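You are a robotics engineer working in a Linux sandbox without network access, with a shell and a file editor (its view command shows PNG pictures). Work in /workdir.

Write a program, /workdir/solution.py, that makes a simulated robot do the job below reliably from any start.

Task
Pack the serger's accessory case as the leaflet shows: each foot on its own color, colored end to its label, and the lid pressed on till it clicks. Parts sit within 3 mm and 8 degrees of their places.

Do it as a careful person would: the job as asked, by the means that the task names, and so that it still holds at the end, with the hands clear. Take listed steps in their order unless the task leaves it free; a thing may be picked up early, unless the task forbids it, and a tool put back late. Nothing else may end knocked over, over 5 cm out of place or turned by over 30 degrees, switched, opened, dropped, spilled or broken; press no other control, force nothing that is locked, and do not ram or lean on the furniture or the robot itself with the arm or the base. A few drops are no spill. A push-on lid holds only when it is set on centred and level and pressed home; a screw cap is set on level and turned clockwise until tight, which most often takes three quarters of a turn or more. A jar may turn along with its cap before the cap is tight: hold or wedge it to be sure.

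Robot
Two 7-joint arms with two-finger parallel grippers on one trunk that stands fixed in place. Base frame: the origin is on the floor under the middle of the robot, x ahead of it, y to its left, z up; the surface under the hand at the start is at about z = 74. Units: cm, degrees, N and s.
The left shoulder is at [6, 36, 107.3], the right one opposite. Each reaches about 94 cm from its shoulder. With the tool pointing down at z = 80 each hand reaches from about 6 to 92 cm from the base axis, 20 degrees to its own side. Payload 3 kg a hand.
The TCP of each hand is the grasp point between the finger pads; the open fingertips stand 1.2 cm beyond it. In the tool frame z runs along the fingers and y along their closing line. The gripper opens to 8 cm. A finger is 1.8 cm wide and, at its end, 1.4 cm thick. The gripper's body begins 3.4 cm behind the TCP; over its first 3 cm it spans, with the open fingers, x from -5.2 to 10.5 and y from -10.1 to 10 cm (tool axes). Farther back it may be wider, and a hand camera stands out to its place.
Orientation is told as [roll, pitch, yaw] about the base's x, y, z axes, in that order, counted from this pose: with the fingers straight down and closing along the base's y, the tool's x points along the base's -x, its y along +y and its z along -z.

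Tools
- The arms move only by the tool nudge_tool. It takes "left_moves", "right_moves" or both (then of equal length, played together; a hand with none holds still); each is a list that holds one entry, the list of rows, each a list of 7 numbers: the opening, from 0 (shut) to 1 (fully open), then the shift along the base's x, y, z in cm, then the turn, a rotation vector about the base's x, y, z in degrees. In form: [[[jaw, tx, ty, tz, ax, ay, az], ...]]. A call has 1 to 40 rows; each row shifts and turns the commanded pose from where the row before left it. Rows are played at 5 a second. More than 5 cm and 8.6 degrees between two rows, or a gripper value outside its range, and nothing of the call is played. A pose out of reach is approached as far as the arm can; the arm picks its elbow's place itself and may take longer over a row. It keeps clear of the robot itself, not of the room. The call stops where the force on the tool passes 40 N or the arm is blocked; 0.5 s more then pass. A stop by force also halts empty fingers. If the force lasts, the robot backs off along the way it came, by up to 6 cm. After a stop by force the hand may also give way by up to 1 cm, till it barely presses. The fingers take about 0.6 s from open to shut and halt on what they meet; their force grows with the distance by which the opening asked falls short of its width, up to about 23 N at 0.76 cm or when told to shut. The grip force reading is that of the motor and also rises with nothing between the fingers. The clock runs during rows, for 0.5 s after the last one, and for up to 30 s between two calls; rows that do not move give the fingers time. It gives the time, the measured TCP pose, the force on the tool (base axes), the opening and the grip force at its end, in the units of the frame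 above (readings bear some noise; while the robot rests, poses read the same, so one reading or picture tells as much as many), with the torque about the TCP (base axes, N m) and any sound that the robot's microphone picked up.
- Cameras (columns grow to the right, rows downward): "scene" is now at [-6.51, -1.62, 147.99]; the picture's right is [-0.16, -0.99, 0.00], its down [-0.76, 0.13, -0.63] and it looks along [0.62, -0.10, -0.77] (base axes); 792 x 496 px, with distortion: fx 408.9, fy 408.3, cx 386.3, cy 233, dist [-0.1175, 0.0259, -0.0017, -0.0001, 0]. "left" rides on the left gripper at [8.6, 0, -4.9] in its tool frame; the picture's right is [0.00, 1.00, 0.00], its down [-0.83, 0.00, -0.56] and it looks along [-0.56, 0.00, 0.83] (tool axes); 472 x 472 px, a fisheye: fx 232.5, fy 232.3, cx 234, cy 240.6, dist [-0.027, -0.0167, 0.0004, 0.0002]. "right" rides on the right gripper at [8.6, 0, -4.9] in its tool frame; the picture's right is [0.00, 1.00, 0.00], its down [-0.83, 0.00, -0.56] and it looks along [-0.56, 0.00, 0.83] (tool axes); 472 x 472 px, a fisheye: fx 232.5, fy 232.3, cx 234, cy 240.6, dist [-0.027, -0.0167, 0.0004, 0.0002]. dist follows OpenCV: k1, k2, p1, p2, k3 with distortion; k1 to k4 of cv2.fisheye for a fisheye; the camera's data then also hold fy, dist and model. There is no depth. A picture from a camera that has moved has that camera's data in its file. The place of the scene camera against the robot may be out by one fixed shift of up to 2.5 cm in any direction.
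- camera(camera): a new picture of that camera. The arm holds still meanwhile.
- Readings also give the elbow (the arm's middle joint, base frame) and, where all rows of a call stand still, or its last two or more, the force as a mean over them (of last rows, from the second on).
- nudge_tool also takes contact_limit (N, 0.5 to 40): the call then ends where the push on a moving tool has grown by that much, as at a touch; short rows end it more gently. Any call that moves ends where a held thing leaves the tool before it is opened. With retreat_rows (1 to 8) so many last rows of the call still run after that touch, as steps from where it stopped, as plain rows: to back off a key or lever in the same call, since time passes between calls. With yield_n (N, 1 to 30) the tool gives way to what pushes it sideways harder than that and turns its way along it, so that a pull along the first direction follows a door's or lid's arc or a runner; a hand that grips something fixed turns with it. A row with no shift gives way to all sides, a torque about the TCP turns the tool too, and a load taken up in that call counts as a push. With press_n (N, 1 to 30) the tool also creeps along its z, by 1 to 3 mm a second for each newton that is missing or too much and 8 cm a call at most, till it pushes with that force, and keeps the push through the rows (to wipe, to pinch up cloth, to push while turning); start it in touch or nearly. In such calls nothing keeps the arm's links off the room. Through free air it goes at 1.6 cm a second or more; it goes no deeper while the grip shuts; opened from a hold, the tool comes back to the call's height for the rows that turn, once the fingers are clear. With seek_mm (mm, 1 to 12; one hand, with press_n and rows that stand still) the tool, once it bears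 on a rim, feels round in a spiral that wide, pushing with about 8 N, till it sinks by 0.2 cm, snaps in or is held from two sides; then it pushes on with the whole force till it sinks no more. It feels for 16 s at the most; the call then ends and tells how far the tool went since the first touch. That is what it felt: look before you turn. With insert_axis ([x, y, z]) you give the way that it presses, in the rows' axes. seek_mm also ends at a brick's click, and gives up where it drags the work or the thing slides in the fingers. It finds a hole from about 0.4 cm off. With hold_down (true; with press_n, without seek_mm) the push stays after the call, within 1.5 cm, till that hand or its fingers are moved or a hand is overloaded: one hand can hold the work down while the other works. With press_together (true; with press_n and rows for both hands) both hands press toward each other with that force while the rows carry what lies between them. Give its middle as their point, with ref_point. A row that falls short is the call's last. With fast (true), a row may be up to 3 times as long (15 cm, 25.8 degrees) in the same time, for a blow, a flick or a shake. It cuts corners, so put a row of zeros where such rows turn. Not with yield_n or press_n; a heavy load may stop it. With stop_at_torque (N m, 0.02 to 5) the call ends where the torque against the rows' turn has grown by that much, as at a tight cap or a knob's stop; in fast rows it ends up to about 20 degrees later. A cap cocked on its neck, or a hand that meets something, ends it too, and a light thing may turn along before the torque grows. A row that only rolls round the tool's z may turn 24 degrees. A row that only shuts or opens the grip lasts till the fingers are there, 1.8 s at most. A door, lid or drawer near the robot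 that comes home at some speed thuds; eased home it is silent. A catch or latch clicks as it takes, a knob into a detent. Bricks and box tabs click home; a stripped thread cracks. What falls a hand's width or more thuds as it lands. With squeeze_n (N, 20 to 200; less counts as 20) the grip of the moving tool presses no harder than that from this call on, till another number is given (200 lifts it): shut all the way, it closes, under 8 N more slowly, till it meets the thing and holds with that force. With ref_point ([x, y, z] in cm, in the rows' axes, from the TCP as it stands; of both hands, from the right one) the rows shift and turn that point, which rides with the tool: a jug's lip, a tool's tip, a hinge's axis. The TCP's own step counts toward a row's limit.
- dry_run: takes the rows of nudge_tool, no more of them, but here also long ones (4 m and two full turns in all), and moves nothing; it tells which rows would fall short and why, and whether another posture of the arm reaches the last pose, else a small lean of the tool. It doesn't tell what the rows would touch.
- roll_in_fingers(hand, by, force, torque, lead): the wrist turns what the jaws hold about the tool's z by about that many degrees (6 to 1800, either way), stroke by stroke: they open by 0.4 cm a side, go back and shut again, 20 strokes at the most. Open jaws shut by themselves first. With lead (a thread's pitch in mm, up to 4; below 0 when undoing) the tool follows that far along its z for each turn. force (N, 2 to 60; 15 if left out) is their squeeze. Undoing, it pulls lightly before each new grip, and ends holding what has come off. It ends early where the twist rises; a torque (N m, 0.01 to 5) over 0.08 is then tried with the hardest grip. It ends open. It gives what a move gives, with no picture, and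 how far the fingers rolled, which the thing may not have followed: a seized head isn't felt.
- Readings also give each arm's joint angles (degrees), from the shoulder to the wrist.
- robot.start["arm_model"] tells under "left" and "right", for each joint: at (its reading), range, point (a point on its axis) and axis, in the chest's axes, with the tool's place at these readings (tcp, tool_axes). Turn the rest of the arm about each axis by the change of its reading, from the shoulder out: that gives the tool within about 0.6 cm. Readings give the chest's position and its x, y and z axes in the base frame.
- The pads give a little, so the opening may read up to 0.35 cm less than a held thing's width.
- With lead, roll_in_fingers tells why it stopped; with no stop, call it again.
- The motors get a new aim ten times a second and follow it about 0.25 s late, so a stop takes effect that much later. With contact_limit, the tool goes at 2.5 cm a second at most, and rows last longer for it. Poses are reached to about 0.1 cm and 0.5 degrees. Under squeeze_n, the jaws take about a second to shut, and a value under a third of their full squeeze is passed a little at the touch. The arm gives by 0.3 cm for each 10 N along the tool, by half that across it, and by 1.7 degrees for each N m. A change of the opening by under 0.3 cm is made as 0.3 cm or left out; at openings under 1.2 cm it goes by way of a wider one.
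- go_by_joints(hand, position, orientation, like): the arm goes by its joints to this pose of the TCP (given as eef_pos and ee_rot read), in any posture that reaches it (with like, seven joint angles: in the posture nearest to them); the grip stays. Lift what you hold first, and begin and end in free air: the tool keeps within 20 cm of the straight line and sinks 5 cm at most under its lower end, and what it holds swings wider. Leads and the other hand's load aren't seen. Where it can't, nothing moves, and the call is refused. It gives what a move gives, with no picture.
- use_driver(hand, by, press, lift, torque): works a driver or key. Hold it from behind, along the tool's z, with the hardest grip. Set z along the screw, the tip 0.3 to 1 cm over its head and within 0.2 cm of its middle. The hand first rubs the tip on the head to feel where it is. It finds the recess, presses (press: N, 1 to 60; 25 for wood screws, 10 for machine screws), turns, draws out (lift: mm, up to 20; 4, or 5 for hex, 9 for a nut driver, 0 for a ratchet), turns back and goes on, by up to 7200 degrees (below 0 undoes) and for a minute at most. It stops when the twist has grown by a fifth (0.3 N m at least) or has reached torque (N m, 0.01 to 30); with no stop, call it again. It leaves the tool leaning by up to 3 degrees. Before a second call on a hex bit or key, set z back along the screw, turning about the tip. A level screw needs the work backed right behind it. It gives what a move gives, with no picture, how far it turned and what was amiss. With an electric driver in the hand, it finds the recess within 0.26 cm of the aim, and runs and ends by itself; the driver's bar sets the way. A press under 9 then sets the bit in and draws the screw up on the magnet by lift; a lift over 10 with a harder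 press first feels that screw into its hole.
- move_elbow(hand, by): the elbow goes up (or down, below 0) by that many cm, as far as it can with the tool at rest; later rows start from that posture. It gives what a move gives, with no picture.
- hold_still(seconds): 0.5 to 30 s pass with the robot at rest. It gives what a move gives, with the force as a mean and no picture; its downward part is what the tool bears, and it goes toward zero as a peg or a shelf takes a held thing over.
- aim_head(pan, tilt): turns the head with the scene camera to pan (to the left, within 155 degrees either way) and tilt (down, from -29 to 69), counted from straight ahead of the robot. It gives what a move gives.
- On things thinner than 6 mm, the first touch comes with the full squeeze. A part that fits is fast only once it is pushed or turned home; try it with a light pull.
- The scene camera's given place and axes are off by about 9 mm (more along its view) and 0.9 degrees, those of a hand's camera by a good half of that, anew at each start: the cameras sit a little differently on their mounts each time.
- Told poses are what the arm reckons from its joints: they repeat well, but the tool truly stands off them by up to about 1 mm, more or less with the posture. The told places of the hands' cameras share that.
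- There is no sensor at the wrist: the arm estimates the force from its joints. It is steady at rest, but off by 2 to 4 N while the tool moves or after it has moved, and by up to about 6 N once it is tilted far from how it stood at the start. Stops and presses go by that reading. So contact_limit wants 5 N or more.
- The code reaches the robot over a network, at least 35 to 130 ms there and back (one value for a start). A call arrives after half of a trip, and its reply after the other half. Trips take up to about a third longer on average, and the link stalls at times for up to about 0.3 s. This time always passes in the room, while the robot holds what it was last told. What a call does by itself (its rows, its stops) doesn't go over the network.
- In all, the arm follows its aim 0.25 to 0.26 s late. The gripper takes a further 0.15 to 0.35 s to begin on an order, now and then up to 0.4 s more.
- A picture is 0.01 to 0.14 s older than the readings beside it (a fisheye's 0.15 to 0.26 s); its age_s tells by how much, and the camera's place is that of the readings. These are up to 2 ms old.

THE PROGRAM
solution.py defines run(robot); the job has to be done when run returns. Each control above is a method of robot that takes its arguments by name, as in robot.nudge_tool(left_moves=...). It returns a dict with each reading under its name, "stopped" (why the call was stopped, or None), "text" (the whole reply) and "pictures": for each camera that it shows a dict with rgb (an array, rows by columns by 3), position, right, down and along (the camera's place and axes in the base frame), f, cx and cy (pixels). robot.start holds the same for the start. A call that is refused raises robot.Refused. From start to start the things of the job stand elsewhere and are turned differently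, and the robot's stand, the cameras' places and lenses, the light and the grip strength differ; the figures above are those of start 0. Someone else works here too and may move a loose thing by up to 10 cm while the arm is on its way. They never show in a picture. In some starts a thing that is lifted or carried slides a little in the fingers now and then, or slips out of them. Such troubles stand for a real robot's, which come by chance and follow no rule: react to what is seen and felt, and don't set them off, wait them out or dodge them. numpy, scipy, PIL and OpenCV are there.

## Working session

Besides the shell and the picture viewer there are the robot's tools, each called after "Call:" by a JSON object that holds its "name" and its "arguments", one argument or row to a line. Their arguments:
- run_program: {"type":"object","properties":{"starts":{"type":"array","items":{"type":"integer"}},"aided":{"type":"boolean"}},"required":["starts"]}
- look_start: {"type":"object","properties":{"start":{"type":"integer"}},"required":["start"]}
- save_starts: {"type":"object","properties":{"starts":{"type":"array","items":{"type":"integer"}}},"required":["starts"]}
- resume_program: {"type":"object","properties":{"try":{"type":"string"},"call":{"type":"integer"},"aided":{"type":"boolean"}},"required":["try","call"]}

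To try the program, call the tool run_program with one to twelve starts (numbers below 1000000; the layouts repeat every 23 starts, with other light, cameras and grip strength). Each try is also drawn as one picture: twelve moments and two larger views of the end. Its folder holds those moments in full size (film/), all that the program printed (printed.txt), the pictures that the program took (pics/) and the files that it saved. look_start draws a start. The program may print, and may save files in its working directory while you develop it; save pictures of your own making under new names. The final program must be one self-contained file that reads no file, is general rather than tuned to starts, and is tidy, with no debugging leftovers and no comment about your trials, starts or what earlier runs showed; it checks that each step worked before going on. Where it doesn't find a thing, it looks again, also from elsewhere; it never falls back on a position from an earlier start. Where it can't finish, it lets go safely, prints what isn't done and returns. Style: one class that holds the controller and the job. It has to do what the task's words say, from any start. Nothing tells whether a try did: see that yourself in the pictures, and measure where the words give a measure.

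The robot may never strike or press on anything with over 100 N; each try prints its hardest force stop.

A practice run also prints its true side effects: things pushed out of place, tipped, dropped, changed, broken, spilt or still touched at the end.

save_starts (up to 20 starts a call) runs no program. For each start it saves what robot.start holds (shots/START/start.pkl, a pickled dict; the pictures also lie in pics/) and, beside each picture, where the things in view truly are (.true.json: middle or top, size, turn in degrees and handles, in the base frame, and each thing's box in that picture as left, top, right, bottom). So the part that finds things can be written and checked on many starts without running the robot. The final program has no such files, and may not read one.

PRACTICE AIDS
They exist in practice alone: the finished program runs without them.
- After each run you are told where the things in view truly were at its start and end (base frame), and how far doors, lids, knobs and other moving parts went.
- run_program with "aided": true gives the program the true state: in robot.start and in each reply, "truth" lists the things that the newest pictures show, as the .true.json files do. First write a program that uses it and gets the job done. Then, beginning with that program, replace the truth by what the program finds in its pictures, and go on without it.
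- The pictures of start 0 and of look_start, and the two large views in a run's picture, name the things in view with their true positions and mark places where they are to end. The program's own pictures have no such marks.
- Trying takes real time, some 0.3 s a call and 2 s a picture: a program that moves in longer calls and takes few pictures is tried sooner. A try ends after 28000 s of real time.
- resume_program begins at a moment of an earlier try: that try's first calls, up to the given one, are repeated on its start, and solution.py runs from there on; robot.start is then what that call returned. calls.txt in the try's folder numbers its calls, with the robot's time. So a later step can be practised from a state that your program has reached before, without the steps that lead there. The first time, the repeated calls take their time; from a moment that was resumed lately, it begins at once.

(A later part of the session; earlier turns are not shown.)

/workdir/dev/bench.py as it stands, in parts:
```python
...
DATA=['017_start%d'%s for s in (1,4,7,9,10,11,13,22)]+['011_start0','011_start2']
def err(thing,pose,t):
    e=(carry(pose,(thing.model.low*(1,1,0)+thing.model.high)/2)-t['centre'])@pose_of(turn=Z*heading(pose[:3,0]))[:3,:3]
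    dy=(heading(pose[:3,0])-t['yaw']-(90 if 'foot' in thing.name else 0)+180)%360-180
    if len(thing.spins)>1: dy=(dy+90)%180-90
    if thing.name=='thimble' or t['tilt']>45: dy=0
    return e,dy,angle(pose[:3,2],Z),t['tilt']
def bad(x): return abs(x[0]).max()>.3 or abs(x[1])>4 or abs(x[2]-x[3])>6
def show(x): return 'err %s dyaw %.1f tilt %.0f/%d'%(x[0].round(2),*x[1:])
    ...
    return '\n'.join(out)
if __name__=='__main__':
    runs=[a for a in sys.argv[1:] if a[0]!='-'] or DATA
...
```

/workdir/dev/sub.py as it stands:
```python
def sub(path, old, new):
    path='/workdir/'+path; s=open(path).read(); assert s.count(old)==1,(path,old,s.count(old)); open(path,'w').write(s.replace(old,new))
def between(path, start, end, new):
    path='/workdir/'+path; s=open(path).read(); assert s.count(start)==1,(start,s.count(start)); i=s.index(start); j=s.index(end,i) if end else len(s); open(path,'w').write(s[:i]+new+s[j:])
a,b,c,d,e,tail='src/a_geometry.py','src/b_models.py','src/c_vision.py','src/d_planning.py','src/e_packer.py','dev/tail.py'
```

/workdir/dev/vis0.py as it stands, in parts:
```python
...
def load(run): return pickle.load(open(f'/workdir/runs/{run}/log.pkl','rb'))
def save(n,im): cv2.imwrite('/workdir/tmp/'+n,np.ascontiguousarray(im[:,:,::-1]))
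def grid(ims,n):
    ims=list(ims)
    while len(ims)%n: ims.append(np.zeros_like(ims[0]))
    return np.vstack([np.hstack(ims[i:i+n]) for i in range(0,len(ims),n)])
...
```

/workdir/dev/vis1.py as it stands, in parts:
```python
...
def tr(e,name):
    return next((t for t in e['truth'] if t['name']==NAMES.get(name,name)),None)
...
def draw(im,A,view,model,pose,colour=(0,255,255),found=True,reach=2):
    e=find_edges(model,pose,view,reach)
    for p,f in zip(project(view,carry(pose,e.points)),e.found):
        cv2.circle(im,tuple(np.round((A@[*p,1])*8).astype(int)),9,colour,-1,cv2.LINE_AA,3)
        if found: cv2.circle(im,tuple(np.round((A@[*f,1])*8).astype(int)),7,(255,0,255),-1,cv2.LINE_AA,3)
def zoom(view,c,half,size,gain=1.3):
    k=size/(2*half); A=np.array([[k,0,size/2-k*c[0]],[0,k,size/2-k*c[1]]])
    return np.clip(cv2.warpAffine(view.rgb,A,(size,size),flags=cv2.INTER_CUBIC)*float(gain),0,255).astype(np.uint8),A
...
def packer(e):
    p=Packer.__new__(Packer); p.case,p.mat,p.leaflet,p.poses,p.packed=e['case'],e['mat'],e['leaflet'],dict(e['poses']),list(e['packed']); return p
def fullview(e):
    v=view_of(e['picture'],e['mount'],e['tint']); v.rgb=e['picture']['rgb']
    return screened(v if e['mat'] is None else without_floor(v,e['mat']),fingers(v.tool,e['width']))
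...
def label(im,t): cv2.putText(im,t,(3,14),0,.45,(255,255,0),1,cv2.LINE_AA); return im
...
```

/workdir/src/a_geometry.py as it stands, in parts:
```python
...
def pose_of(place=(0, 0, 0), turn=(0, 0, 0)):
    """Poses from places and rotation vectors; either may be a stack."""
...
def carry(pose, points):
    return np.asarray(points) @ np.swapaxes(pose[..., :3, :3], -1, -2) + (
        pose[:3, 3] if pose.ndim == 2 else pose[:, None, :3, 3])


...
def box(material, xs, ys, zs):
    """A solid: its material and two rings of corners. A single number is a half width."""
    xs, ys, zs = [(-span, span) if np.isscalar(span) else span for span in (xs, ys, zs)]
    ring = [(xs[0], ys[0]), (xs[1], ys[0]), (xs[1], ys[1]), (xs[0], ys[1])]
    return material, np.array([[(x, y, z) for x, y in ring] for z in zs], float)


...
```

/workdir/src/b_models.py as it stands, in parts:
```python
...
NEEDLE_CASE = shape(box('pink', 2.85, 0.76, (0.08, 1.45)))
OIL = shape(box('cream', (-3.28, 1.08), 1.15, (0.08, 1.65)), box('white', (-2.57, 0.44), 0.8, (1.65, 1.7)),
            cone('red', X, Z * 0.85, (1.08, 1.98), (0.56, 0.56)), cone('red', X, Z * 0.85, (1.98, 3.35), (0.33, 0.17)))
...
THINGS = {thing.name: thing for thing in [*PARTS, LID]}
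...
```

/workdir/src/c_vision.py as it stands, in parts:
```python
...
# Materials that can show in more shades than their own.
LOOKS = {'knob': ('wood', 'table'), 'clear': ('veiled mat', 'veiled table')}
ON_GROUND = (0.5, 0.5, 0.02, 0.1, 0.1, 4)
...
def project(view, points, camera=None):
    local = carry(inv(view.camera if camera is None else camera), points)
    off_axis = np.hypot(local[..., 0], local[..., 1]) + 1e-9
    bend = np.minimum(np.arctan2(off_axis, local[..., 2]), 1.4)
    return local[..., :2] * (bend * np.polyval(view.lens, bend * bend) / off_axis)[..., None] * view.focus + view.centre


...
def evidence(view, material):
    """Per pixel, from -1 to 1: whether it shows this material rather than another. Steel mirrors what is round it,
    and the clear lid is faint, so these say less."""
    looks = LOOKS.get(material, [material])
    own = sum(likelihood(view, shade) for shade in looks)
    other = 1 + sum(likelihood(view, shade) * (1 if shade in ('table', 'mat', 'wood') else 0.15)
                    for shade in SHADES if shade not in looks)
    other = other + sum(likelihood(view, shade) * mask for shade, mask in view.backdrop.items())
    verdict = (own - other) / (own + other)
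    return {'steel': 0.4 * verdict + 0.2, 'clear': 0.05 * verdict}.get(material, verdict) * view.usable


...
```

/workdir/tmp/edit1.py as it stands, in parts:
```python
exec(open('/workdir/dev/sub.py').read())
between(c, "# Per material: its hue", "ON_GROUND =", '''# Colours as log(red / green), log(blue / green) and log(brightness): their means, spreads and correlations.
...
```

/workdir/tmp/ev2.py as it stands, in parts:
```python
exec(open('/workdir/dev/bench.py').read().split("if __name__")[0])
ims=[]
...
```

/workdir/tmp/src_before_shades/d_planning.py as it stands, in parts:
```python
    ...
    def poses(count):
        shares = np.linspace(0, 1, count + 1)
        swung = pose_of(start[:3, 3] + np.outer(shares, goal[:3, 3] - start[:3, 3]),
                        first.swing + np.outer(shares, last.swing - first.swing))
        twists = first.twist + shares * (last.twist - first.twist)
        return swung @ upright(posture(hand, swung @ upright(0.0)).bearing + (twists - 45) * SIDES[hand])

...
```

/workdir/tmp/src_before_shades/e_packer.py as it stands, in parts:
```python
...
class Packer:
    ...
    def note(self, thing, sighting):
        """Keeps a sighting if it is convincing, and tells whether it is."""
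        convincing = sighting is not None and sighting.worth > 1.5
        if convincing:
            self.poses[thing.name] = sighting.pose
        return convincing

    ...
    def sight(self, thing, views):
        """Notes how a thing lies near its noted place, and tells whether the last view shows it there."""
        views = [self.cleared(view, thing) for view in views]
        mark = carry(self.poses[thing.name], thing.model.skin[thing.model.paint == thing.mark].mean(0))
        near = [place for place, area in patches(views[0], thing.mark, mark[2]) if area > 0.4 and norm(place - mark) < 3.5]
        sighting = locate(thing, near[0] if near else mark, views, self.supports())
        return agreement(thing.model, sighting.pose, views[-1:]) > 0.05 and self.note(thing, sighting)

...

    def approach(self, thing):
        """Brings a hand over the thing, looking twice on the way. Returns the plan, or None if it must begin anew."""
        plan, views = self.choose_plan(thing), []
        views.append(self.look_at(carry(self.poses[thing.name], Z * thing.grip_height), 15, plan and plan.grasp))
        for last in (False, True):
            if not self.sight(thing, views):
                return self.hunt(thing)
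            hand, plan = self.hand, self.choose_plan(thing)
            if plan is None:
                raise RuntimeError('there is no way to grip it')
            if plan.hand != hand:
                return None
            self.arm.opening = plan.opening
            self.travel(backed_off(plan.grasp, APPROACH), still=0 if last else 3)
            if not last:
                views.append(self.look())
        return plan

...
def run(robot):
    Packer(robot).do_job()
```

View /workdir/tmp/ev.png

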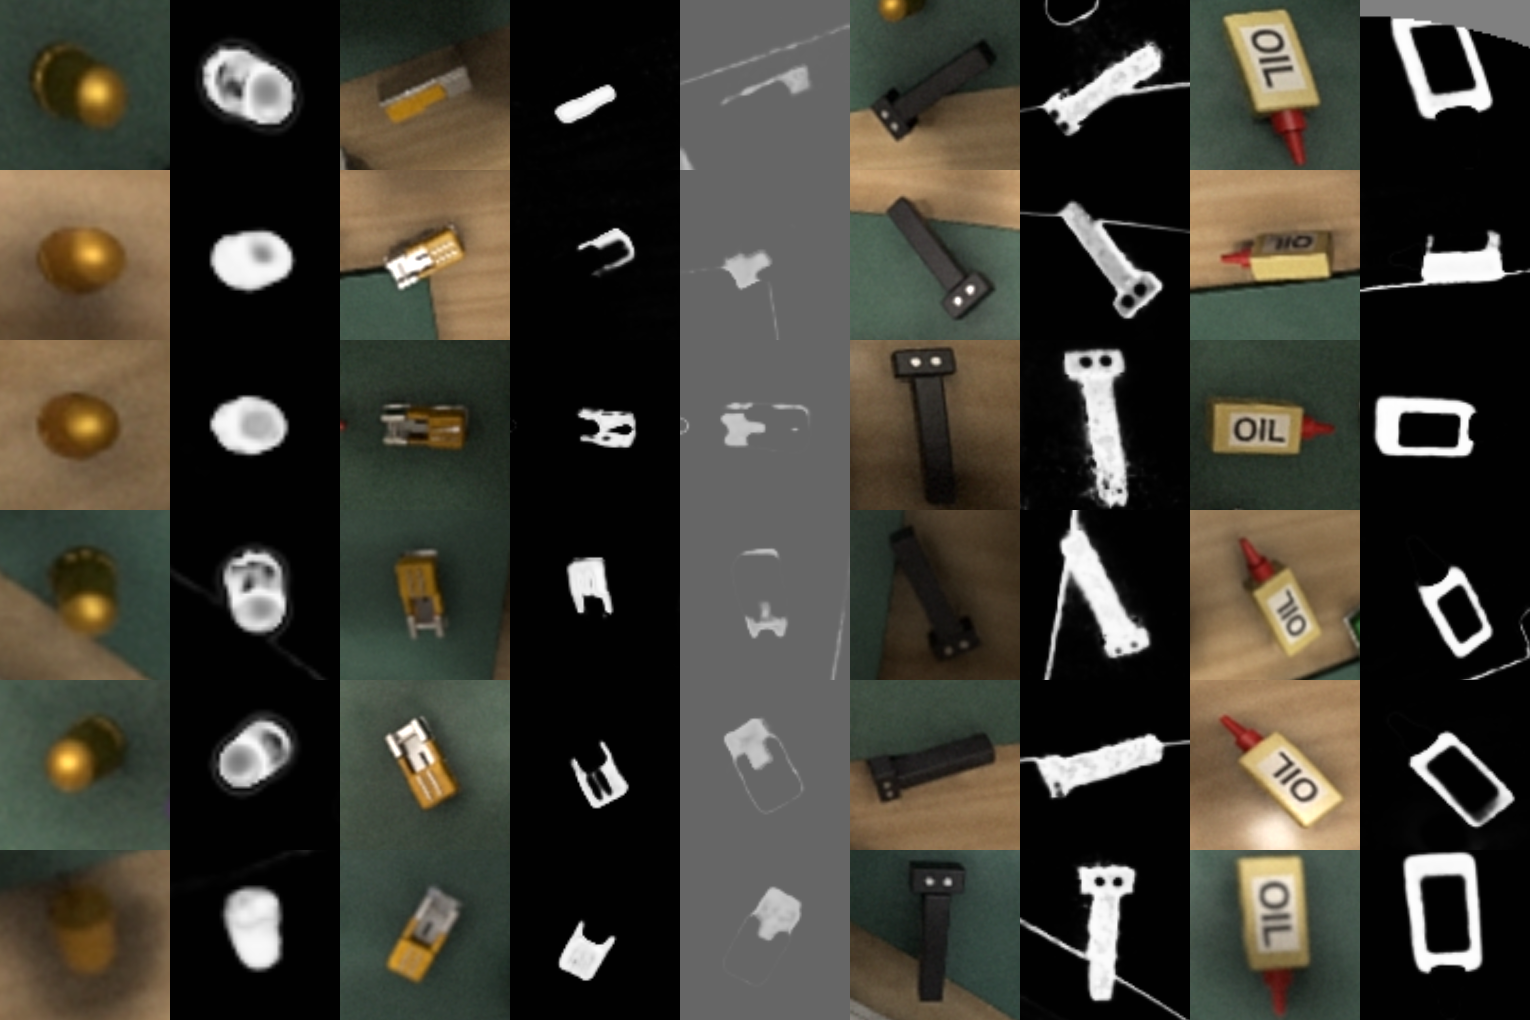

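```bash
cd /workdir && cat > tmp/edit2.py <<'EOF'
exec(open('/workdir/dev/sub.py').read())
sub(c, "'clear': ('veiled mat', 'veiled table')}", "'clear': ('veiled mat', 'veiled table'), 'print': ('white', 'felt', 'black')}")
sub(b, "box('white', (-2.57, 0.44), 0.8", "box('print', (-2.57, 0.44), 0.8")
sub(c, "else 0.15)", "else 0.08)")
EOF
python3 tmp/edit2.py; cat > dev/bench2.py <<'EOF'
"""approach benchmark"""
exec(open('/workdir/dev/bench.py').read().split("def do(")[0])
def approaches(L):
    out=[];i=0
    while i<len(L)-1:
        a,b=L[i],L[i+1]
        if a['where'][0]=='approach' and b['where'][0]=='approach' and a['thing']==b['thing'] and a['hand']==b['hand'] and b['call']-a['call']<=4: out.append((a,b)); i+=2
        else: i+=1
    return out
ONLY=[a[2:] for a in sys.argv[1:] if a.startswith('--')]
def do(run):
    L=load(run); out=[]; rows=[]
    for a,b in approaches(L):
        th=THINGS[a['thing']]
        if ONLY and not any(o in th.name for o in ONLY): continue
        p=packer(a); va,vb=fullview(a),fullview(b); ta,tb=tr(a,th.name),tr(b,th.name)
        if not ta: continue
        got=[]; note=p.note
        p.note=lambda t,g:(got.append(g),note(t,g))[1]
        shifted=not tb or norm(np.subtract(ta['centre'],tb['centre']))>.3
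        ok1=p.sight(th,[va]); x1=err(th,p.poses[th.name],ta)
        ok2=ok1 and p.sight(th,[va,vb]); x=err(th,p.poses[th.name],ta)
        oncase=(abs(carry(inv(a['case']),ta['centre'])[:2])<(13,8.5)).all()
        if ok2==shifted or (ok2 and bad(x)): out.append('%s %d %s ok %s %s moved %s%s w %s | %s | %s'%(run[4:],a['call'],th.name,ok1,ok2,shifted,' ONCASE'*int(oncase),np.round([g.worth for g in got],1),show(x1),show(x)))
        if ok2 and not shifted: rows.append((th.name,ta['tilt'],*x[0],*x[1:3],got[-1].worth,oncase))
    return '\n'.join(out),rows
if __name__=='__main__':
    runs=[a for a in sys.argv[1:] if a[0]!='-'] or DATA; R=[]
    with Pool(2) as p:
        for r,rows in p.imap(do,runs):
            R+=rows
            if r: print(r,flush=True)
    for n in THINGS:
        x=np.array([r[2:8] for r in R if r[0]==n and r[1]<2 and not r[8]])
        if len(x): print('%-16s %2d mean %s sd %s minw %.1f'%(n,len(x),x.mean(0).round(2),x.std(0).round(2),x[:,5].min()))
EOF
export OMP_NUM_THREADS=1; time python3 dev/bench2.py
```

```text
start1 361 ruffle foot ok False False moved False ONCASE w [1.1] | err [ 0.04  0.24 -0.04] dyaw 0.1 tilt 0/7 | err [ 0.04  0.24 -0.04] dyaw 0.1 tilt 0/7
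start1 743 needle inserter ok True True moved False w [7.2 6.3] | err [0.05 0.04 0.05] dyaw -1.1 tilt 5/0 | err [0.07 0.01 0.1 ] dyaw -1.7 tilt 9/0
start1 959 looper brush ok True True moved False ONCASE w [6.6 6.5] | err [-0.26  0.3   0.11] dyaw -0.5 tilt 0/43 | err [-0.26  0.3   0.11] dyaw -0.5 tilt 0/43
start4 61 piping foot ok True True moved False w [2.5 2.5] | err [0.02 0.05 0.14] dyaw -4.5 tilt 7/22 | err [0.07 0.03 0.2 ] dyaw -4.8 tilt 5/22
start4 370 needle case ok True True moved False w [7.2 6.4] | err [ 0.13  0.1  -0.08] dyaw 0.0 tilt 0/90 | err [-0.13 -0.1  -0.08] dyaw 0.0 tilt 0/90
start4 393 needle case ok True True moved False ONCASE w [6.8 6.1] | err [ 0.14 -0.    0.42] dyaw 0.0 tilt 0/90 | err [0.14 0.   0.42] dyaw 0.0 tilt 0/90
start4 408 needle case ok True True moved False w [7.4 6.8] | err [-0.41  0.11 -0.08] dyaw 0.0 tilt 0/90 | err [-0.41  0.11 -0.08] dyaw 0.0 tilt 0/90
start4 460 needle case ok True True moved False w [7.2 6.2] | err [ 0.07  0.14 -0.08] dyaw 0.0 tilt 0/90 | err [ 0.13 -0.14 -0.08] dyaw 0.0 tilt 0/90
start7 84 elastic foot ok True True moved False w [4.9 4.8] | err [ 0.1   0.14 -0.08] dyaw 2.8 tilt 10/23 | err [ 0.18  0.14 -0.14] dyaw 4.3 tilt 18/23
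start7 99 elastic foot ok True True moved False w [5.3 3.1] | err [ 0.65  0.19 -1.4 ] dyaw -0.0 tilt 0/0 | err [ 0.67  0.19 -1.4 ] dyaw -0.1 tilt 0/0
start7 109 elastic foot ok True True moved False w [4.9 3. ] | err [ 0.66  0.15 -1.4 ] dyaw -0.3 tilt 0/0 | err [ 0.66  0.15 -1.4 ] dyaw -0.3 tilt 0/0
start7 119 elastic foot ok True True moved False w [4.9 3.3] | err [ 0.66  0.18 -1.39] dyaw -0.7 tilt 0/0 | err [ 0.66  0.17 -1.39] dyaw -0.7 tilt 0/0
start7 129 elastic foot ok True True moved False w [5.2 3.3] | err [ 0.7   0.15 -1.39] dyaw -1.1 tilt 0/0 | err [ 0.71  0.16 -1.4 ] dyaw 0.2 tilt 0/0
start7 152 elastic foot ok False False moved False ONCASE w [0.6] | err [ 0.57  0.11 -0.29] dyaw -0.1 tilt 0/7 | err [ 0.57  0.11 -0.29] dyaw -0.1 tilt 0/7
start7 167 elastic foot ok True False moved False w [5.4] | err [ 0.58  0.14 -1.39] dyaw -1.9 tilt 0/0 | err [ 0.58  0.14 -1.39] dyaw -1.9 tilt 0/0
start7 205 blind hem foot ok True True moved False w [4.5 3.5] | err [ 0.55  0.21 -1.33] dyaw 1.1 tilt 0/0 | err [ 0.65  0.16 -1.33] dyaw -1.4 tilt 0/0
start7 228 blind hem foot ok False False moved False ONCASE w [1.1] | err [ 0.84  0.11 -0.19] dyaw 1.1 tilt 0/0 | err [ 0.84  0.11 -0.19] dyaw 1.1 tilt 0/0
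start7 243 blind hem foot ok True True moved False w [4.5 3.3] | err [ 0.62  0.16 -1.33] dyaw 0.1 tilt 0/0 | err [ 0.62  0.16 -1.33] dyaw 0.2 tilt 0/0
start7 266 blind hem foot ok False False moved False ONCASE w [] | err [ 0.71  0.13 -0.27] dyaw 0.0 tilt 0/8 | err [ 0.71  0.13 -0.27] dyaw 0.0 tilt 0/8
start7 649 oil bottle ok True True moved False ONCASE w [6.2 6.3] | err [-0.14  0.06  0.15] dyaw 0.1 tilt 0/7 | err [-0.14  0.06  0.15] dyaw 0.2 tilt 0/7
start9 900 thimble ok True True moved False w [2.6 1.8] | err [ 0.07 -0.16  0.3 ] dyaw 0.0 tilt 0/96 | err [ 0.06 -0.16  0.3 ] dyaw 0.0 tilt 0/96
start9 926 thimble ok True True moved False ONCASE w [3.1 2.2] | err [0.11 0.24 0.46] dyaw 0.0 tilt 0/79 | err [0.09 0.23 0.46] dyaw 0.0 tilt 0/79
start9 942 thimble ok True True moved False w [3.1 2.4] | err [ 0.07 -0.4   0.3 ] dyaw 0.0 tilt 0/96 | err [ 0.09 -0.42  0.3 ] dyaw 0.0 tilt 0/96
start9 968 thimble ok True True moved False ONCASE w [3.5 2.4] | err [0.16 0.11 0.36] dyaw 0.0 tilt 0/76 | err [-0.41  0.01  0.36] dyaw 0.0 tilt 0/76
start9 984 thimble ok True True moved False w [3.3 3.2] | err [ 0.37 -0.27  0.3 ] dyaw 0.0 tilt 0/96 | err [ 0.38 -0.24  0.3 ] dyaw 0.0 tilt 0/96
start9 1007 thimble ok True True moved False ONCASE w [2.8 2.1] | err [-0.08  0.09  0.46] dyaw 0.0 tilt 0/76 | err [0.08 0.12 0.46] dyaw 0.0 tilt 0/76
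start9 1023 thimble ok True True moved False w [2.2 2.4] | err [-0.33  0.24  0.3 ] dyaw 0.0 tilt 0/96 | err [0.37 0.14 0.3 ] dyaw 0.0 tilt 0/96
start10 137 elastic foot ok False False moved False ONCASE w [] | err [ 4.57 -9.71 -1.79] dyaw -178.2 tilt 180/23 | err [ 4.57 -9.71 -1.79] dyaw -178.2 tilt 180/23
start10 171 elastic foot ok True False moved False ONCASE w [1.9] | err [27.51  8.57 -1.76] dyaw -88.2 tilt 180/23 | err [27.51  8.57 -1.76] dyaw -88.2 tilt 180/23
start10 204 elastic foot ok False False moved False ONCASE w [1.1] | err [ 3.16 -9.75 -1.75] dyaw -175.9 tilt 180/23 | err [ 3.16 -9.75 -1.75] dyaw -175.9 tilt 180/23
start10 212 elastic foot ok False False moved False ONCASE w [1.] | err [ 5.1  -9.58 -1.75] dyaw -179.6 tilt 180/23 | err [ 5.1  -9.58 -1.75] dyaw -179.6 tilt 180/23
start10 220 elastic foot ok False False moved False ONCASE w [1.] | err [ 5.11 -9.59 -1.75] dyaw -179.6 tilt 180/23 | err [ 5.11 -9.59 -1.75] dyaw -179.6 tilt 180/23
start10 260 cording foot ok False False moved False w [1.5] | err [ 0.16 -0.06  0.09] dyaw -0.9 tilt 6/0 | err [ 0.16 -0.06  0.09] dyaw -0.9 tilt 6/0
start10 822 needle case ok True True moved False w [7.9 7.2] | err [0.31 0.   0.02] dyaw -0.7 tilt 0/0 | err [0.31 0.   0.02] dyaw -0.8 tilt 0/0
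start11 113 elastic foot ok False False moved False ONCASE w [0.9] | err [ 0.04 -0.19 -0.04] dyaw 0.1 tilt 0/8 | err [ 0.04 -0.19 -0.04] dyaw 0.1 tilt 0/8
start11 147 elastic foot ok False False moved False ONCASE w [1.1] | err [ 23.2  -15.17  -1.75] dyaw 135.5 tilt 180/8 | err [ 23.2  -15.17  -1.75] dyaw 135.5 tilt 180/8
start11 155 elastic foot ok False False moved False ONCASE w [1.] | err [ 22.31 -16.43  -1.75] dyaw 138.6 tilt 180/8 | err [ 22.31 -16.43  -1.75] dyaw 138.6 tilt 180/8
start11 163 elastic foot ok False False moved False ONCASE w [1.2] | err [ 22.17 -16.79  -1.75] dyaw 139.7 tilt 180/8 | err [ 22.17 -16.79  -1.75] dyaw 139.7 tilt 180/8
start11 171 elastic foot ok False False moved False ONCASE w [0.9] | err [ 22.35 -16.39  -1.75] dyaw 138.6 tilt 180/8 | err [ 22.35 -16.39  -1.75] dyaw 138.6 tilt 180/8
start11 179 elastic foot ok False False moved False ONCASE w [1.2] | err [ 22.62 -16.27  -1.75] dyaw 138.2 tilt 180/8 | err [ 22.62 -16.27  -1.75] dyaw 138.2 tilt 180/8
start11 210 blind hem foot ok False False moved False ONCASE w [1.] | err [0.11 0.05 0.05] dyaw -1.5 tilt 0/7 | err [0.11 0.05 0.05] dyaw -1.5 tilt 0/7
start11 457 ruffle foot ok False False moved False w [1.4] | err [45.09 -9.57  0.02] dyaw -0.9 tilt 180/0 | err [45.09 -9.57  0.02] dyaw -0.9 tilt 180/0
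start11 472 ruffle foot ok False False moved False w [1.5] | err [-11.05 -16.82   2.86] dyaw 45.8 tilt 110/0 | err [-11.05 -16.82   2.86] dyaw 45.8 tilt 110/0
start11 488 ruffle foot ok False False moved False w [0.9] | err [  8.46 -17.29   3.71] dyaw -13.7 tilt 109/0 | err [  8.46 -17.29   3.71] dyaw -13.7 tilt 109/0
start11 503 ruffle foot ok False False moved False w [0.8] | err [ -9.69 -16.6    2.05] dyaw 46.5 tilt 110/0 | err [ -9.69 -16.6    2.05] dyaw 46.5 tilt 110/0
start11 519 ruffle foot ok True False moved False w [1.6 0.9] | err [ -9.25 -17.77  -0.88] dyaw 42.8 tilt 180/0 | err [ -9.25 -17.77  -0.88] dyaw 42.8 tilt 180/0
start13 107 elastic foot ok False False moved False ONCASE w [] | err [0.21 0.03 0.09] dyaw -0.2 tilt 0/8 | err [0.21 0.03 0.09] dyaw -0.2 tilt 0/8
start13 529 needle inserter ok True True moved False w [9.  8.8] | err [0.1  0.01 0.01] dyaw 0.0 tilt 0/180 | err [0.11 0.01 0.01] dyaw 0.0 tilt 0/180
start22 191 ruffle foot ok False False moved False ONCASE w [0.8] | err [ 0.07 -0.14 -0.15] dyaw -0.4 tilt 0/7 | err [ 0.07 -0.14 -0.15] dyaw -0.4 tilt 0/7
start2 99 piping foot ok True True moved False w [3.4 2.2] | err [-1.37 -0.19 -3.22] dyaw -0.9 tilt 0/0 | err [-0.33 -3.09 -3.17] dyaw -75.3 tilt 180/0
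start2 109 piping foot ok True True moved False w [2.  1.9] | err [-0.74 -0.69 -3.22] dyaw -86.9 tilt 0/0 | err [ 1.15  1.92 -3.17] dyaw -10.7 tilt 180/0
start2 118 piping foot ok False False moved False w [1.1] | err [-1.41 -4.88 -3.17] dyaw -72.9 tilt 180/0 | err [-1.41 -4.88 -3.17] dyaw -72.9 tilt 180/0
start2 127 piping foot ok False False moved False w [] | err [ 2.52 -3.68 -3.17] dyaw -61.9 tilt 180/0 | err [ 2.52 -3.68 -3.17] dyaw -61.9 tilt 180/0
start2 136 piping foot ok False False moved False w [] | err [ 3.21 -4.09 -3.17] dyaw -65.4 tilt 180/0 | err [ 3.21 -4.09 -3.17] dyaw -65.4 tilt 180/0
start2 145 piping foot ok False False moved False w [] | err [ 5.36 -3.48 -3.17] dyaw -51.2 tilt 180/0 | err [ 5.36 -3.48 -3.17] dyaw -51.2 tilt 180/0
start2 154 piping foot ok False False moved False w [] | err [ 5.73 -5.32 -3.17] dyaw -35.9 tilt 180/0 | err [ 5.73 -5.32 -3.17] dyaw -35.9 tilt 180/0
start2 343 beading foot ok True True moved False w [3.5 1.7] | err [-1.46 -0.11 -3.21] dyaw -6.4 tilt 0/0 | err [ 0.02 -2.45 -3.16] dyaw -31.3 tilt 180/0
start2 353 beading foot ok False False moved False w [] | err [-1.76 -4.05 -3.16] dyaw -37.6 tilt 180/0 | err [-1.76 -4.05 -3.16] dyaw -37.6 tilt 180/0
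start2 362 beading foot ok True False moved False w [3.6] | err [-1.51  0.43 -3.21] dyaw -3.0 tilt 0/0 | err [-1.51  0.43 -3.21] dyaw -3.0 tilt 0/0
start2 371 beading foot ok False False moved False w [] | err [-1.49 -4.01 -3.16] dyaw -43.7 tilt 180/0 | err [-1.49 -4.01 -3.16] dyaw -43.7 tilt 180/0
start2 378 beading foot ok True False moved False w [2.2] | err [-1.3  -0.   -3.21] dyaw 1.6 tilt 0/0 | err [-1.3  -0.   -3.21] dyaw 1.6 tilt 0/0
start2 387 beading foot ok True True moved False w [4.1 1.7] | err [ 0.37  1.39 -3.21] dyaw -3.4 tilt 0/0 | err [ 0.8  -0.33 -3.08] dyaw 154.7 tilt 90/0
start2 396 beading foot ok True True moved False w [4.1 1.9] | err [ 1.19  0.27 -3.21] dyaw -2.1 tilt 0/0 | err [ 1.69 -0.16 -3.16] dyaw -90.4 tilt 180/0
start2 482 oil bottle ok True True moved False w [6.5 5.9] | err [0.17 0.04 0.05] dyaw 1.6 tilt 0/0 | err [0.15 0.17 0.05] dyaw -4.2 tilt 0/0
start2 546 needle inserter ok True True moved False w [8.4 6.9] | err [0.01 0.08 0.29] dyaw 3.7 tilt 10/27 | err [ 0.03 -0.02  0.14] dyaw 2.8 tilt 4/27
start2 637 lid ok False False moved False w [] | err [-32.28 -38.63  -0.9 ] dyaw -54.4 tilt 0/0 | err [-32.28 -38.63  -0.9 ] dyaw -54.4 tilt 0/0
start2 669 lid ok False False moved False w [] | err [31.83 38.91 -0.9 ] dyaw -55.0 tilt 0/0 | err [31.83 38.91 -0.9 ] dyaw -55.0 tilt 0/0
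start2 680 lid ok True False moved False w [14.5] | err [ 23.44 -39.31  -0.9 ] dyaw 59.8 tilt 0/0 | err [ 23.44 -39.31  -0.9 ] dyaw 59.8 tilt 0/0
start2 691 lid ok False False moved False w [] | err [  0.09 -46.19  -0.9 ] dyaw -78.1 tilt 0/0 | err [  0.09 -46.19  -0.9 ] dyaw -78.1 tilt 0/0
start2 702 lid ok True True moved False w [14.1 21.9] | err [-36.96  13.9   -0.9 ] dyaw 37.0 tilt 0/0 | err [ -1.04 -42.05  -0.9 ] dyaw -74.8 tilt 0/0
start2 727 lid ok False False moved False w [] | err [15.05 38.91 -0.9 ] dyaw -32.2 tilt 0/0 | err [15.05 38.91 -0.9 ] dyaw -32.2 tilt 0/0
piping foot      12 mean [ 0.05 -0.08 -0.52 -7.2  30.    2.49] sd [ 0.35  1.05  1.18 20.76 67.08  0.59] minw 1.8
elastic foot     14 mean [ 0.24  0.04 -0.4  -0.22  0.    3.5 ] sd [0.29 0.11 0.63 0.56 0.   0.54] minw 2.5
blind hem foot   16 mean [ 0.1   0.01 -0.12 -0.56  0.41  3.  ] sd [0.23 0.15 0.46 0.71 1.07 0.61] minw 1.7
cording foot     10 mean [ 0.02 -0.04 -0.02  0.03  0.26  3.06] sd [0.1  0.07 0.02 0.87 0.78 0.66] minw 2.0
ruffle foot       8 mean [ 0.1   0.1  -0.04 -0.01  0.    3.68] sd [0.09 0.07 0.01 0.82 0.   0.52] minw 2.9
beading foot     15 mean [ 0.2  -0.21 -0.61  2.08 30.25  2.92] sd [ 0.45  0.61  1.26 46.92 62.82  0.69] minw 1.7
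thimble          11 mean [-0.03 -0.05 -0.    0.    0.    2.28] sd [0.11 0.06 0.01 0.   0.   0.29] minw 1.8
needle case      21 mean [-0.02  0.05  0.02 -0.14  0.    8.05] sd [0.11 0.08 0.01 0.41 0.   0.52] minw 7.1
oil bottle       19 mean [ 0.01 -0.    0.05 -0.34  0.    7.81] sd [0.09 0.09 0.01 1.08 0.   0.93] minw 5.9
needle inserter   9 mean [ 0.07  0.03  0.01 -0.36  0.98  6.85] sd [0.08 0.08 0.03 0.77 2.75 1.17] minw 3.9
looper brush     21 mean [ 0.01 -0.01 -0.07 -0.06  0.2   8.28] sd [0.13 0.11 0.04 0.47 0.86 1.52] minw 4.7
lid               2 mean [ -0.59 -21.13  -0.45 -37.33   0.    26.25] sd [ 0.45 20.92  0.45 37.43  0.    4.36] minw 21.9
real	3m14.832s
user	6m2.043s
sys	0m1.780s
```

```bash
cd /workdir && cat > tmp/ev3.py <<'EOF'
exec(open('/workdir/dev/bench2.py').read().split("ONLY=")[0])
ims=[]
for run,call in eval(sys.argv[1]):
    L=load(run)
    a,b=next((a,b) for a,b in approaches(L) if a['call']==call); th=THINGS[a['thing']]; t=tr(a,th.name); print(run,call,t['centre'],t['yaw'],t['tilt'])
    p=packer(a); va,vb=fullview(a),fullview(b); p.sight(th,[va]) and p.sight(th,[va,vb])
    for v in (va,vb):
        c=project(v,np.array([t['centre']]))[0]; im,A=zoom(v,c,30+th.model.high[0]*12,300,1.3); draw(im,A,v,th.outline,p.poses[th.name],found=False); ims.append(label(im,'%s %d'%(run[4:],call)))
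save('ev.png',grid(ims,4))
EOF
python3 tmp/ev3.py "[('017_start7',99),('017_start7',205),('017_start4',61),('017_start7',84),('017_start9',900),('017_start9',1023),('011_start2',546),('017_start10',260)]"; grep -n "" runs/017_start7/trace.txt | sed -n 18,60p | cut -c1-220
```

```text
017_start7 99 [63.9, 15.9, 77.0] -90.0 0
017_start7 205 [63.9, 15.9, 77.0] -91.0 0
017_start4 61 [60.3, 28.4, 75.2] -159.0 22
017_start7 84 [55.8, 24.8, 75.5] -54.0 23
017_start9 900 [83.4, 16.0, 74.8] -88.0 96
017_start9 1023 [46.3, -11.7, 74.8] 43.0 96
011_start2 546 [82.1, 30.2, 75.4] -79.0 27
017_start10 260 [83.0, 33.5, 75.7] -74.0 0
18:  58    92s r choose_plan direct ax1 skew 0 pitch -0 roll 0 open 4.2/1.8 str 49.1 tw -34 -> [63. -2.] pitch 0 tw 76 (0.2s)
19:  60   127s r note piping foot w 4.1 at [50.6 -1.6 74. ] err [-0.14 -0.01  0.  ] dyaw 0.5 tilt 0.0/0 (0.0s)
20:  61   127s r choose_plan direct ax1 skew 0 pitch -0 roll 0 open 4.2/1.8 str 48.7 tw -39 -> [63. -2.] pitch -0 tw 76 (0.2s)
21:  63   130s r note piping foot w 4.0 at [50.6 -1.6 74. ] err [-0.15 -0.01  0.  ] dyaw 0.5 tilt 0.0/0 (0.0s)
22:  64   130s r choose_plan direct ax1 skew 0 pitch -0 roll 0 open 4.2/1.8 str 48.7 tw -39 -> [63. -2.] pitch -0 tw 76 (0.2s)
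23:  68   138s r pick width 1.71/1.78 (0.0s)
24:  70   144s r measure_load held change [-0.    0.03  0.    0.   -0.   -0.  ] err [ 0.04 -0.09 -0.07] dyaw 0.4 tilt 0.1/0; goal [ 0.02 -0.25  0.07 -0.41]; case err [0.04 0.02 0.  ] dyaw -0.0 tilt 0.0/0 (0.1s)
25:  72   148s r press to 0.20: z 0.17 F -1.2 (0.0s)
26:  73   150s r press to -0.60: z -0.02 F 10.2 (0.0s)
27:  74   151s r press to -0.07: z -0.02 F 1.3 (0.0s)
28:     truly piping foot True [-0.03  0.1  -0.01] 0
29:-- elastic foot failures 0
30:  82   164s l choose_plan RELOC ax1 skew 1 pitch 12 roll -7 open 4.2/1.8 str 45.3 tw 83 -> [64. 16.] pitch 23 tw 62 (0.7s)
31:  84   167s l note elastic foot w 5.7 at [55.8 25.1 74.8] err [0.1  0.15 0.01] dyaw 1.5 tilt 9.4/23 (0.0s)
32:  85   167s l choose_plan RELOC ax1 skew 3 pitch 4 roll 0 open 4.3/1.8 str 44.4 tw 94 -> [64. 16.] pitch 13 tw 63 (0.7s)
33:  87   171s l note elastic foot w 5.9 at [56.2 24.9 74.9] err [0.18 0.13 0.02] dyaw 5.0 tilt 27.4/23 (0.0s)
34:  88   171s l choose_plan RELOC ax1 skew 12 pitch 12 roll -10 open 4.7/1.8 str 44.4 tw 84 -> [64. 16.] pitch 30 tw 61 (0.7s)
35:  92   180s l pick width 1.71/1.78 (0.0s)
36:      ! 94 stopped in row 1 (left hand): the force on the tool changed by as much as was asked; the commanded pose now lies on the row's line, as far along as the tool got None []
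37:  96   187s l set_down  (0.0s)
38:-- elastic foot failures 0
39:  97   187s l choose_plan RELOC ax1 skew 0 pitch -1 roll -0 open 4.3/1.8 str 53.0 tw 64 -> [64. 16.] pitch -1 tw 64 (0.6s)
40:  99   190s l note elastic foot w 5.9 at [64.5 16.1 74.9] err [ 0.6   0.18 -1.39] dyaw -0.1 tilt 0.0/0 (0.0s)
41: 100   190s l choose_plan direct ax1 skew 0 pitch -0 roll 0 open 4.2/1.8 str 53.9 tw 64 -> [63.  2.] pitch -0 tw 76 (0.2s)
42: 102   193s l note elastic foot w 4.8 at [64.5 16.1 74.9] err [ 0.6   0.18 -1.4 ] dyaw 0.1 tilt 0.0/0 (0.0s)
43: 103   193s l choose_plan direct ax1 skew 0 pitch -0 roll 0 open 4.2/1.8 str 53.9 tw 64 -> [63.  2.] pitch -0 tw 76 (0.2s)
44:      ! 105 stopped in row 3 (left hand): the force on the tool changed by as much as was asked; the commanded pose now lies on the row's line, as far along as the tool got None []
45: 105   199s l TROUBLE in pick: the fingers met something
46:-- elastic foot failures 1
47: 107   200s l choose_plan direct ax1 skew 0 pitch -0 roll 0 open 3.0/1.8 str 53.9 tw 64 -> [63.  2.] pitch -0 tw 76 (0.3s)
48: 109   202s l note elastic foot w 5.7 at [64.5 16.  74.9] err [ 0.59  0.07 -1.39] dyaw -2.5 tilt 0.0/0 (0.0s)
49: 110   202s l choose_plan direct ax1 skew 0 pitch -0 roll 0 open 3.0/1.8 str 53.9 tw 62 -> [63.  2.] pitch -0 tw 76 (0.2s)
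50: 112   204s l note elastic foot w 4.8 at [64.5 16.  74.9] err [ 0.6   0.13 -1.39] dyaw -1.1 tilt 0.0/0 (0.0s)
51: 113   204s l choose_plan direct ax1 skew 0 pitch -0 roll 0 open 3.0/1.8 str 53.9 tw 64 -> [63.  2.] pitch -0 tw 76 (0.2s)
52:      ! 115 stopped in row 2 (left hand): the force on the tool changed by as much as was asked; the commanded pose now lies on the row's line, as far along as the tool got None []
53: 115   210s l TROUBLE in pick: the fingers met something
54:-- elastic foot failures 2
55: 117   211s l choose_plan direct ax1 skew 0 pitch -0 roll 0 open 4.2/1.8 str 53.9 tw 64 -> [63.  2.] pitch -0 tw 76 (0.2s)
56: 119   213s l note elastic foot w 5.8 at [64.5 16.  74.9] err [ 0.54  0.12 -1.39] dyaw -2.9 tilt 0.0/0 (0.0s)
57: 120   213s l choose_plan direct ax1 skew 0 pitch -0 roll 0 open 4.2/1.8 str 54.0 tw 62 -> [63.  2.] pitch -0 tw 76 (0.2s)
58: 122   216s l note elastic foot w 4.8 at [64.5 16.1 74.9] err [ 0.54  0.17 -1.4 ] dyaw -0.4 tilt 0.0/0 (0.0s)
59: 123   216s l choose_plan direct ax1 skew 0 pitch -0 roll 0 open 4.2/1.8 str 53.9 tw 64 -> [63.  2.] pitch -0 tw 76 (0.2s)
60:      ! 125 stopped in row 3 (left hand): the force on the tool changed by as much as was asked; the commanded pose now lies on the row's line, as far along as the tool got None []
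```

View /workdir/tmp/ev.png

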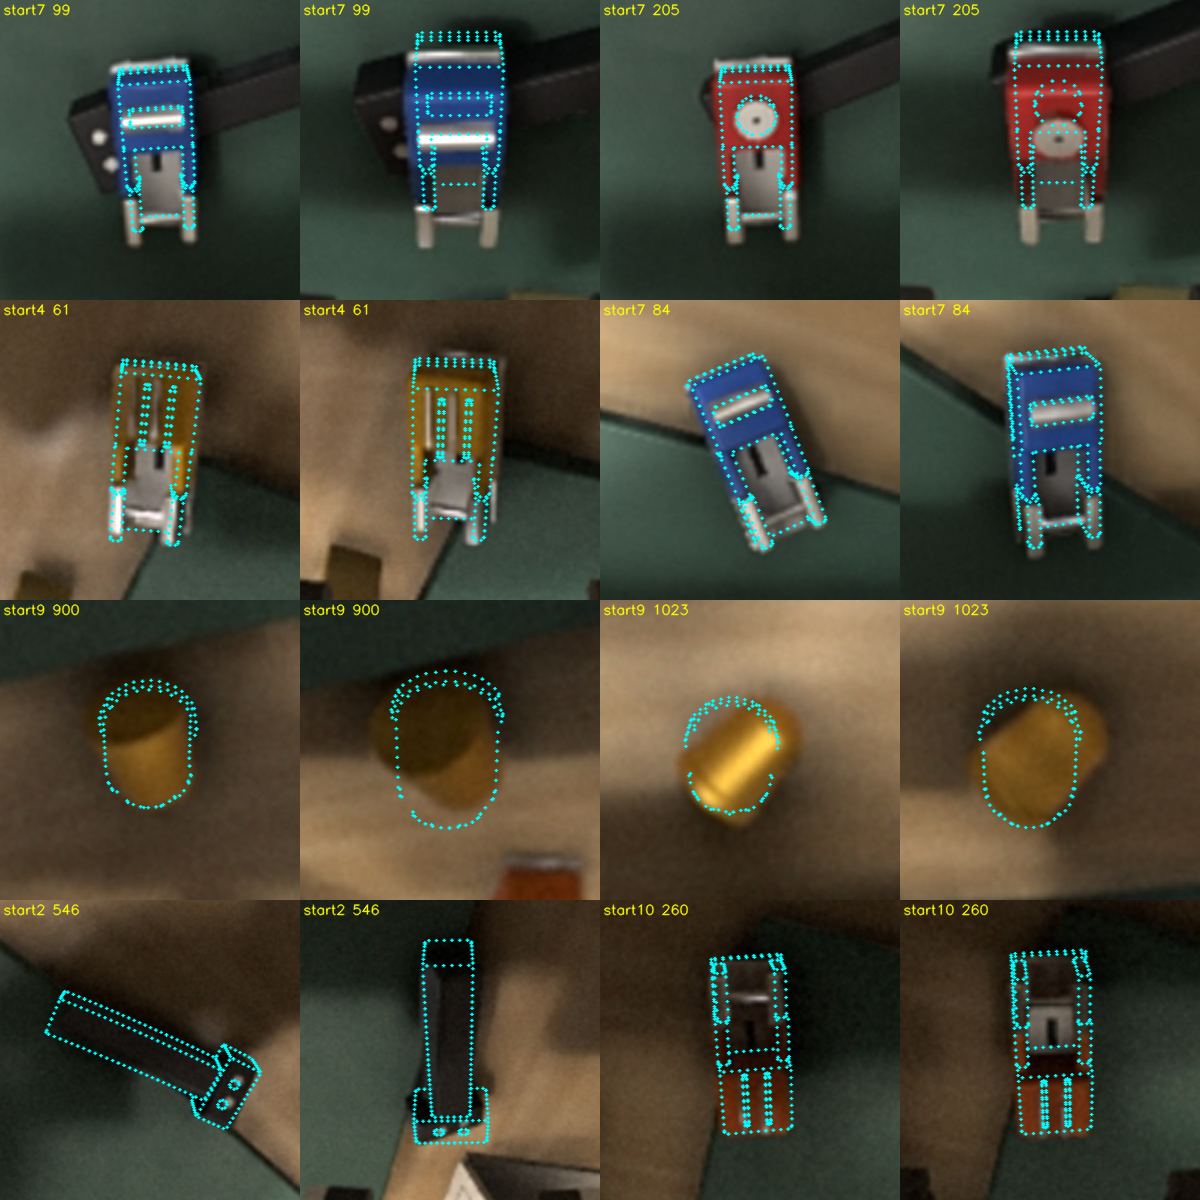

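```bash
cd /workdir
cat dev/x_crutch.py; cat > tmp/seatdata.py <<'EOF'
exec(open('/workdir/dev/bench.py').read().split("def do(")[0])
D=[]
for run in DATA[:8]:
    L=load(run); i=0
    while i<len(L):
        if L[i]['where'][0]=='check_seat':
            g=[L[i]]
            if i+1<len(L) and L[i+1]['where'][0]=='check_seat' and L[i+1]['call']-L[i]['call']<4: g.append(L[i+1])
            i+=len(g); th=THINGS[g[0]['thing']]; t=tr(g[-1],th.name); tc=tr(g[-1],'case')
            if not t or not tc: print(run,g[0]['call'],'no truth'); continue
            seat=pose_of((*tc['centre'][:2],74.9),Z*tc['yaw'])@th.seat
            x=err(th,seat,t); D.append((run,g,x))
        else: i+=1
pickle.dump(D,open('/workdir/tmp/seat.pkl','wb'))
print(len(D),sum(len(g)==1 for _,g,_ in D))
for run,g,x in D:
    if x[3]>0 or abs(x[0]).max()>.25 or abs(x[1])>3: print(run[4:],g[0]['call'],g[0]['thing'],len(g),show(x))
EOF
python3 tmp/seatdata.py
```

```text
# ---- dataset crutches: truth decides is_seated and helps with lid and case; some parts are misplaced on purpose
_rng = np.random.default_rng(int(_time.time() * 1000) % 100000); _bad = set()
def _truly_seated(s, thing, views):
    t, c = _true(thing.name), _true('case')
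    want = carry(pose_of((*c['centre'][:2], 74.9), Z * c['yaw']) @ thing.seat, (thing.model.low * (1, 1, 0) + thing.model.high) / 2)
    ok = t['tilt'] < 2 and norm((want - t['centre'])[:2]) < 0.45 and t['centre'][2] - want[2] < 0.2
    _say('     truly', thing.name, ok, np.array(t['centre']) - want, t['tilt'])
    return ok
Packer.is_seated = _truly_seated
_lower = Packer.lower_into_seat
def _badly(s, goal):
    thing = s.load.thing
    if thing is LID or thing.name in _bad or _rng.random() > 0.35: return _lower(s, goal)
    _bad.add(thing.name)
    offset = [(0.3, 0), (-0.3, 0), (0.45, 0), (-0.45, 0), (0.25, 0.05), (-0.25, -0.05), (0, 0.27), (0, -0.27)][_rng.integers(8)]
    trial = moved(goal, (goal @ s.load.held)[:3, :2] @ offset); _say('     BAD', offset)
    s.glide(moved(trial, Z), still=2); s.press(trial, 0.2); s.press(trial, -0.6 if offset[0] else 0.2)
    return trial
Packer.lower_into_seat = _badly
_note = Packer.note
def _helped(s, thing, g):
    if thing is LID and g is not None and _true('lid') and norm((g.pose[:3, 3] - _true('lid')['centre'])[:2]) < 1: g.worth = max(g.worth, 1.6)
    return _note(s, thing, g)
Packer.note = _helped
_again = Packer.find_case_again
def _again2(s):
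    try: _again(s)
    except RuntimeError: _say('     crutch: case kept')
Packer.find_case_again = _again2
ATTEMPTS, ROUNDS = 7, 1
94 1
start1 95 piping foot 2 err [-0.19 -0.07 -0.3 ] dyaw 0.0 tilt 0/7
start1 356 ruffle foot 2 err [-0.14 -0.04 -0.23] dyaw 0.0 tilt 0/7
start1 514 beading foot 2 err [ 0.   -0.24 -0.19] dyaw 0.0 tilt 0/22
start1 776 needle inserter 2 err [ 0.4   0.02 -0.5 ] dyaw 0.0 tilt 0/0
start1 954 looper brush 2 err [-0.02  0.07 -0.38] dyaw 0.0 tilt 0/43
start4 353 needle case 2 err [ 0.41  0.15 -0.28] dyaw 0.0 tilt 0/6
start4 388 needle case 2 err [-0.09  0.05 -0.08] dyaw 0.0 tilt 0/90
start4 478 needle case 2 err [-0.09 -0.05 -0.08] dyaw 0.0 tilt 0/90
start4 730 looper brush 2 err [-0.42 -0.05 -0.27] dyaw 1.0 tilt 0/2
start7 147 elastic foot 2 err [ 0.43 -0.   -0.31] dyaw 0.0 tilt 0/7
start7 185 elastic foot 2 err [ 0.53 -0.   -0.31] dyaw 1.0 tilt 0/7
start7 223 blind hem foot 2 err [ 0.73  0.2  -0.45] dyaw 1.0 tilt 0/0
start7 261 blind hem foot 2 err [ 0.53  0.   -0.25] dyaw 0.0 tilt 0/8
start7 444 beading foot 2 err [ 0.43 -0.1  -0.19] dyaw 0.0 tilt 0/7
start7 644 oil bottle 2 err [-0.32 -0.05 -0.35] dyaw 0.0 tilt 0/7
start9 134 blind hem foot 2 err [-0.17  0.   -0.25] dyaw 0.0 tilt 0/7
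start9 740 beading foot 2 err [ 0.13 -0.2  -0.19] dyaw 0.0 tilt 0/22
start9 921 thimble 2 err [-0.15 -0.13  0.  ] dyaw 0.0 tilt 0/79
start9 963 thimble 2 err [ 0.45 -0.03 -0.1 ] dyaw 0.0 tilt 0/76
start9 1002 thimble 2 err [-0.35 -0.13  0.  ] dyaw 0.0 tilt 0/76
start9 1256 looper brush 2 err [ 0.28  0.15 -0.57] dyaw 0.0 tilt 0/0
start10 102 elastic foot 2 err [ 0.03 -0.2  -0.31] dyaw 1.0 tilt 0/23
start10 293 cording foot 2 err [ 0.03 -0.3  -0.33] dyaw 0.0 tilt 0/25
start10 623 beading foot 2 err [ 0.33 -0.1  -0.19] dyaw 0.0 tilt 0/7
start11 108 elastic foot 2 err [-0.57 -0.   -0.31] dyaw 1.0 tilt 0/8
start11 205 blind hem foot 2 err [ 0.33  0.1  -0.25] dyaw -1.0 tilt 0/7
start11 702 needle inserter 2 err [ 0.02  0.05 -0.3 ] dyaw 3.0 tilt 0/24
start13 102 elastic foot 2 err [ 0.63 -0.   -0.31] dyaw 0.0 tilt 0/8
start13 195 cording foot 2 err [-0.07  0.4  -0.33] dyaw 0.0 tilt 0/26
start13 547 needle inserter 2 err [ 0.02 -0.05 -0.3 ] dyaw 0.0 tilt 0/160
start22 186 ruffle foot 2 err [-0.27 -0.   -0.33] dyaw -1.0 tilt 0/7
start22 489 needle inserter 2 err [ 0.62  0.05 -0.5 ] dyaw -1.0 tilt 0/0
```

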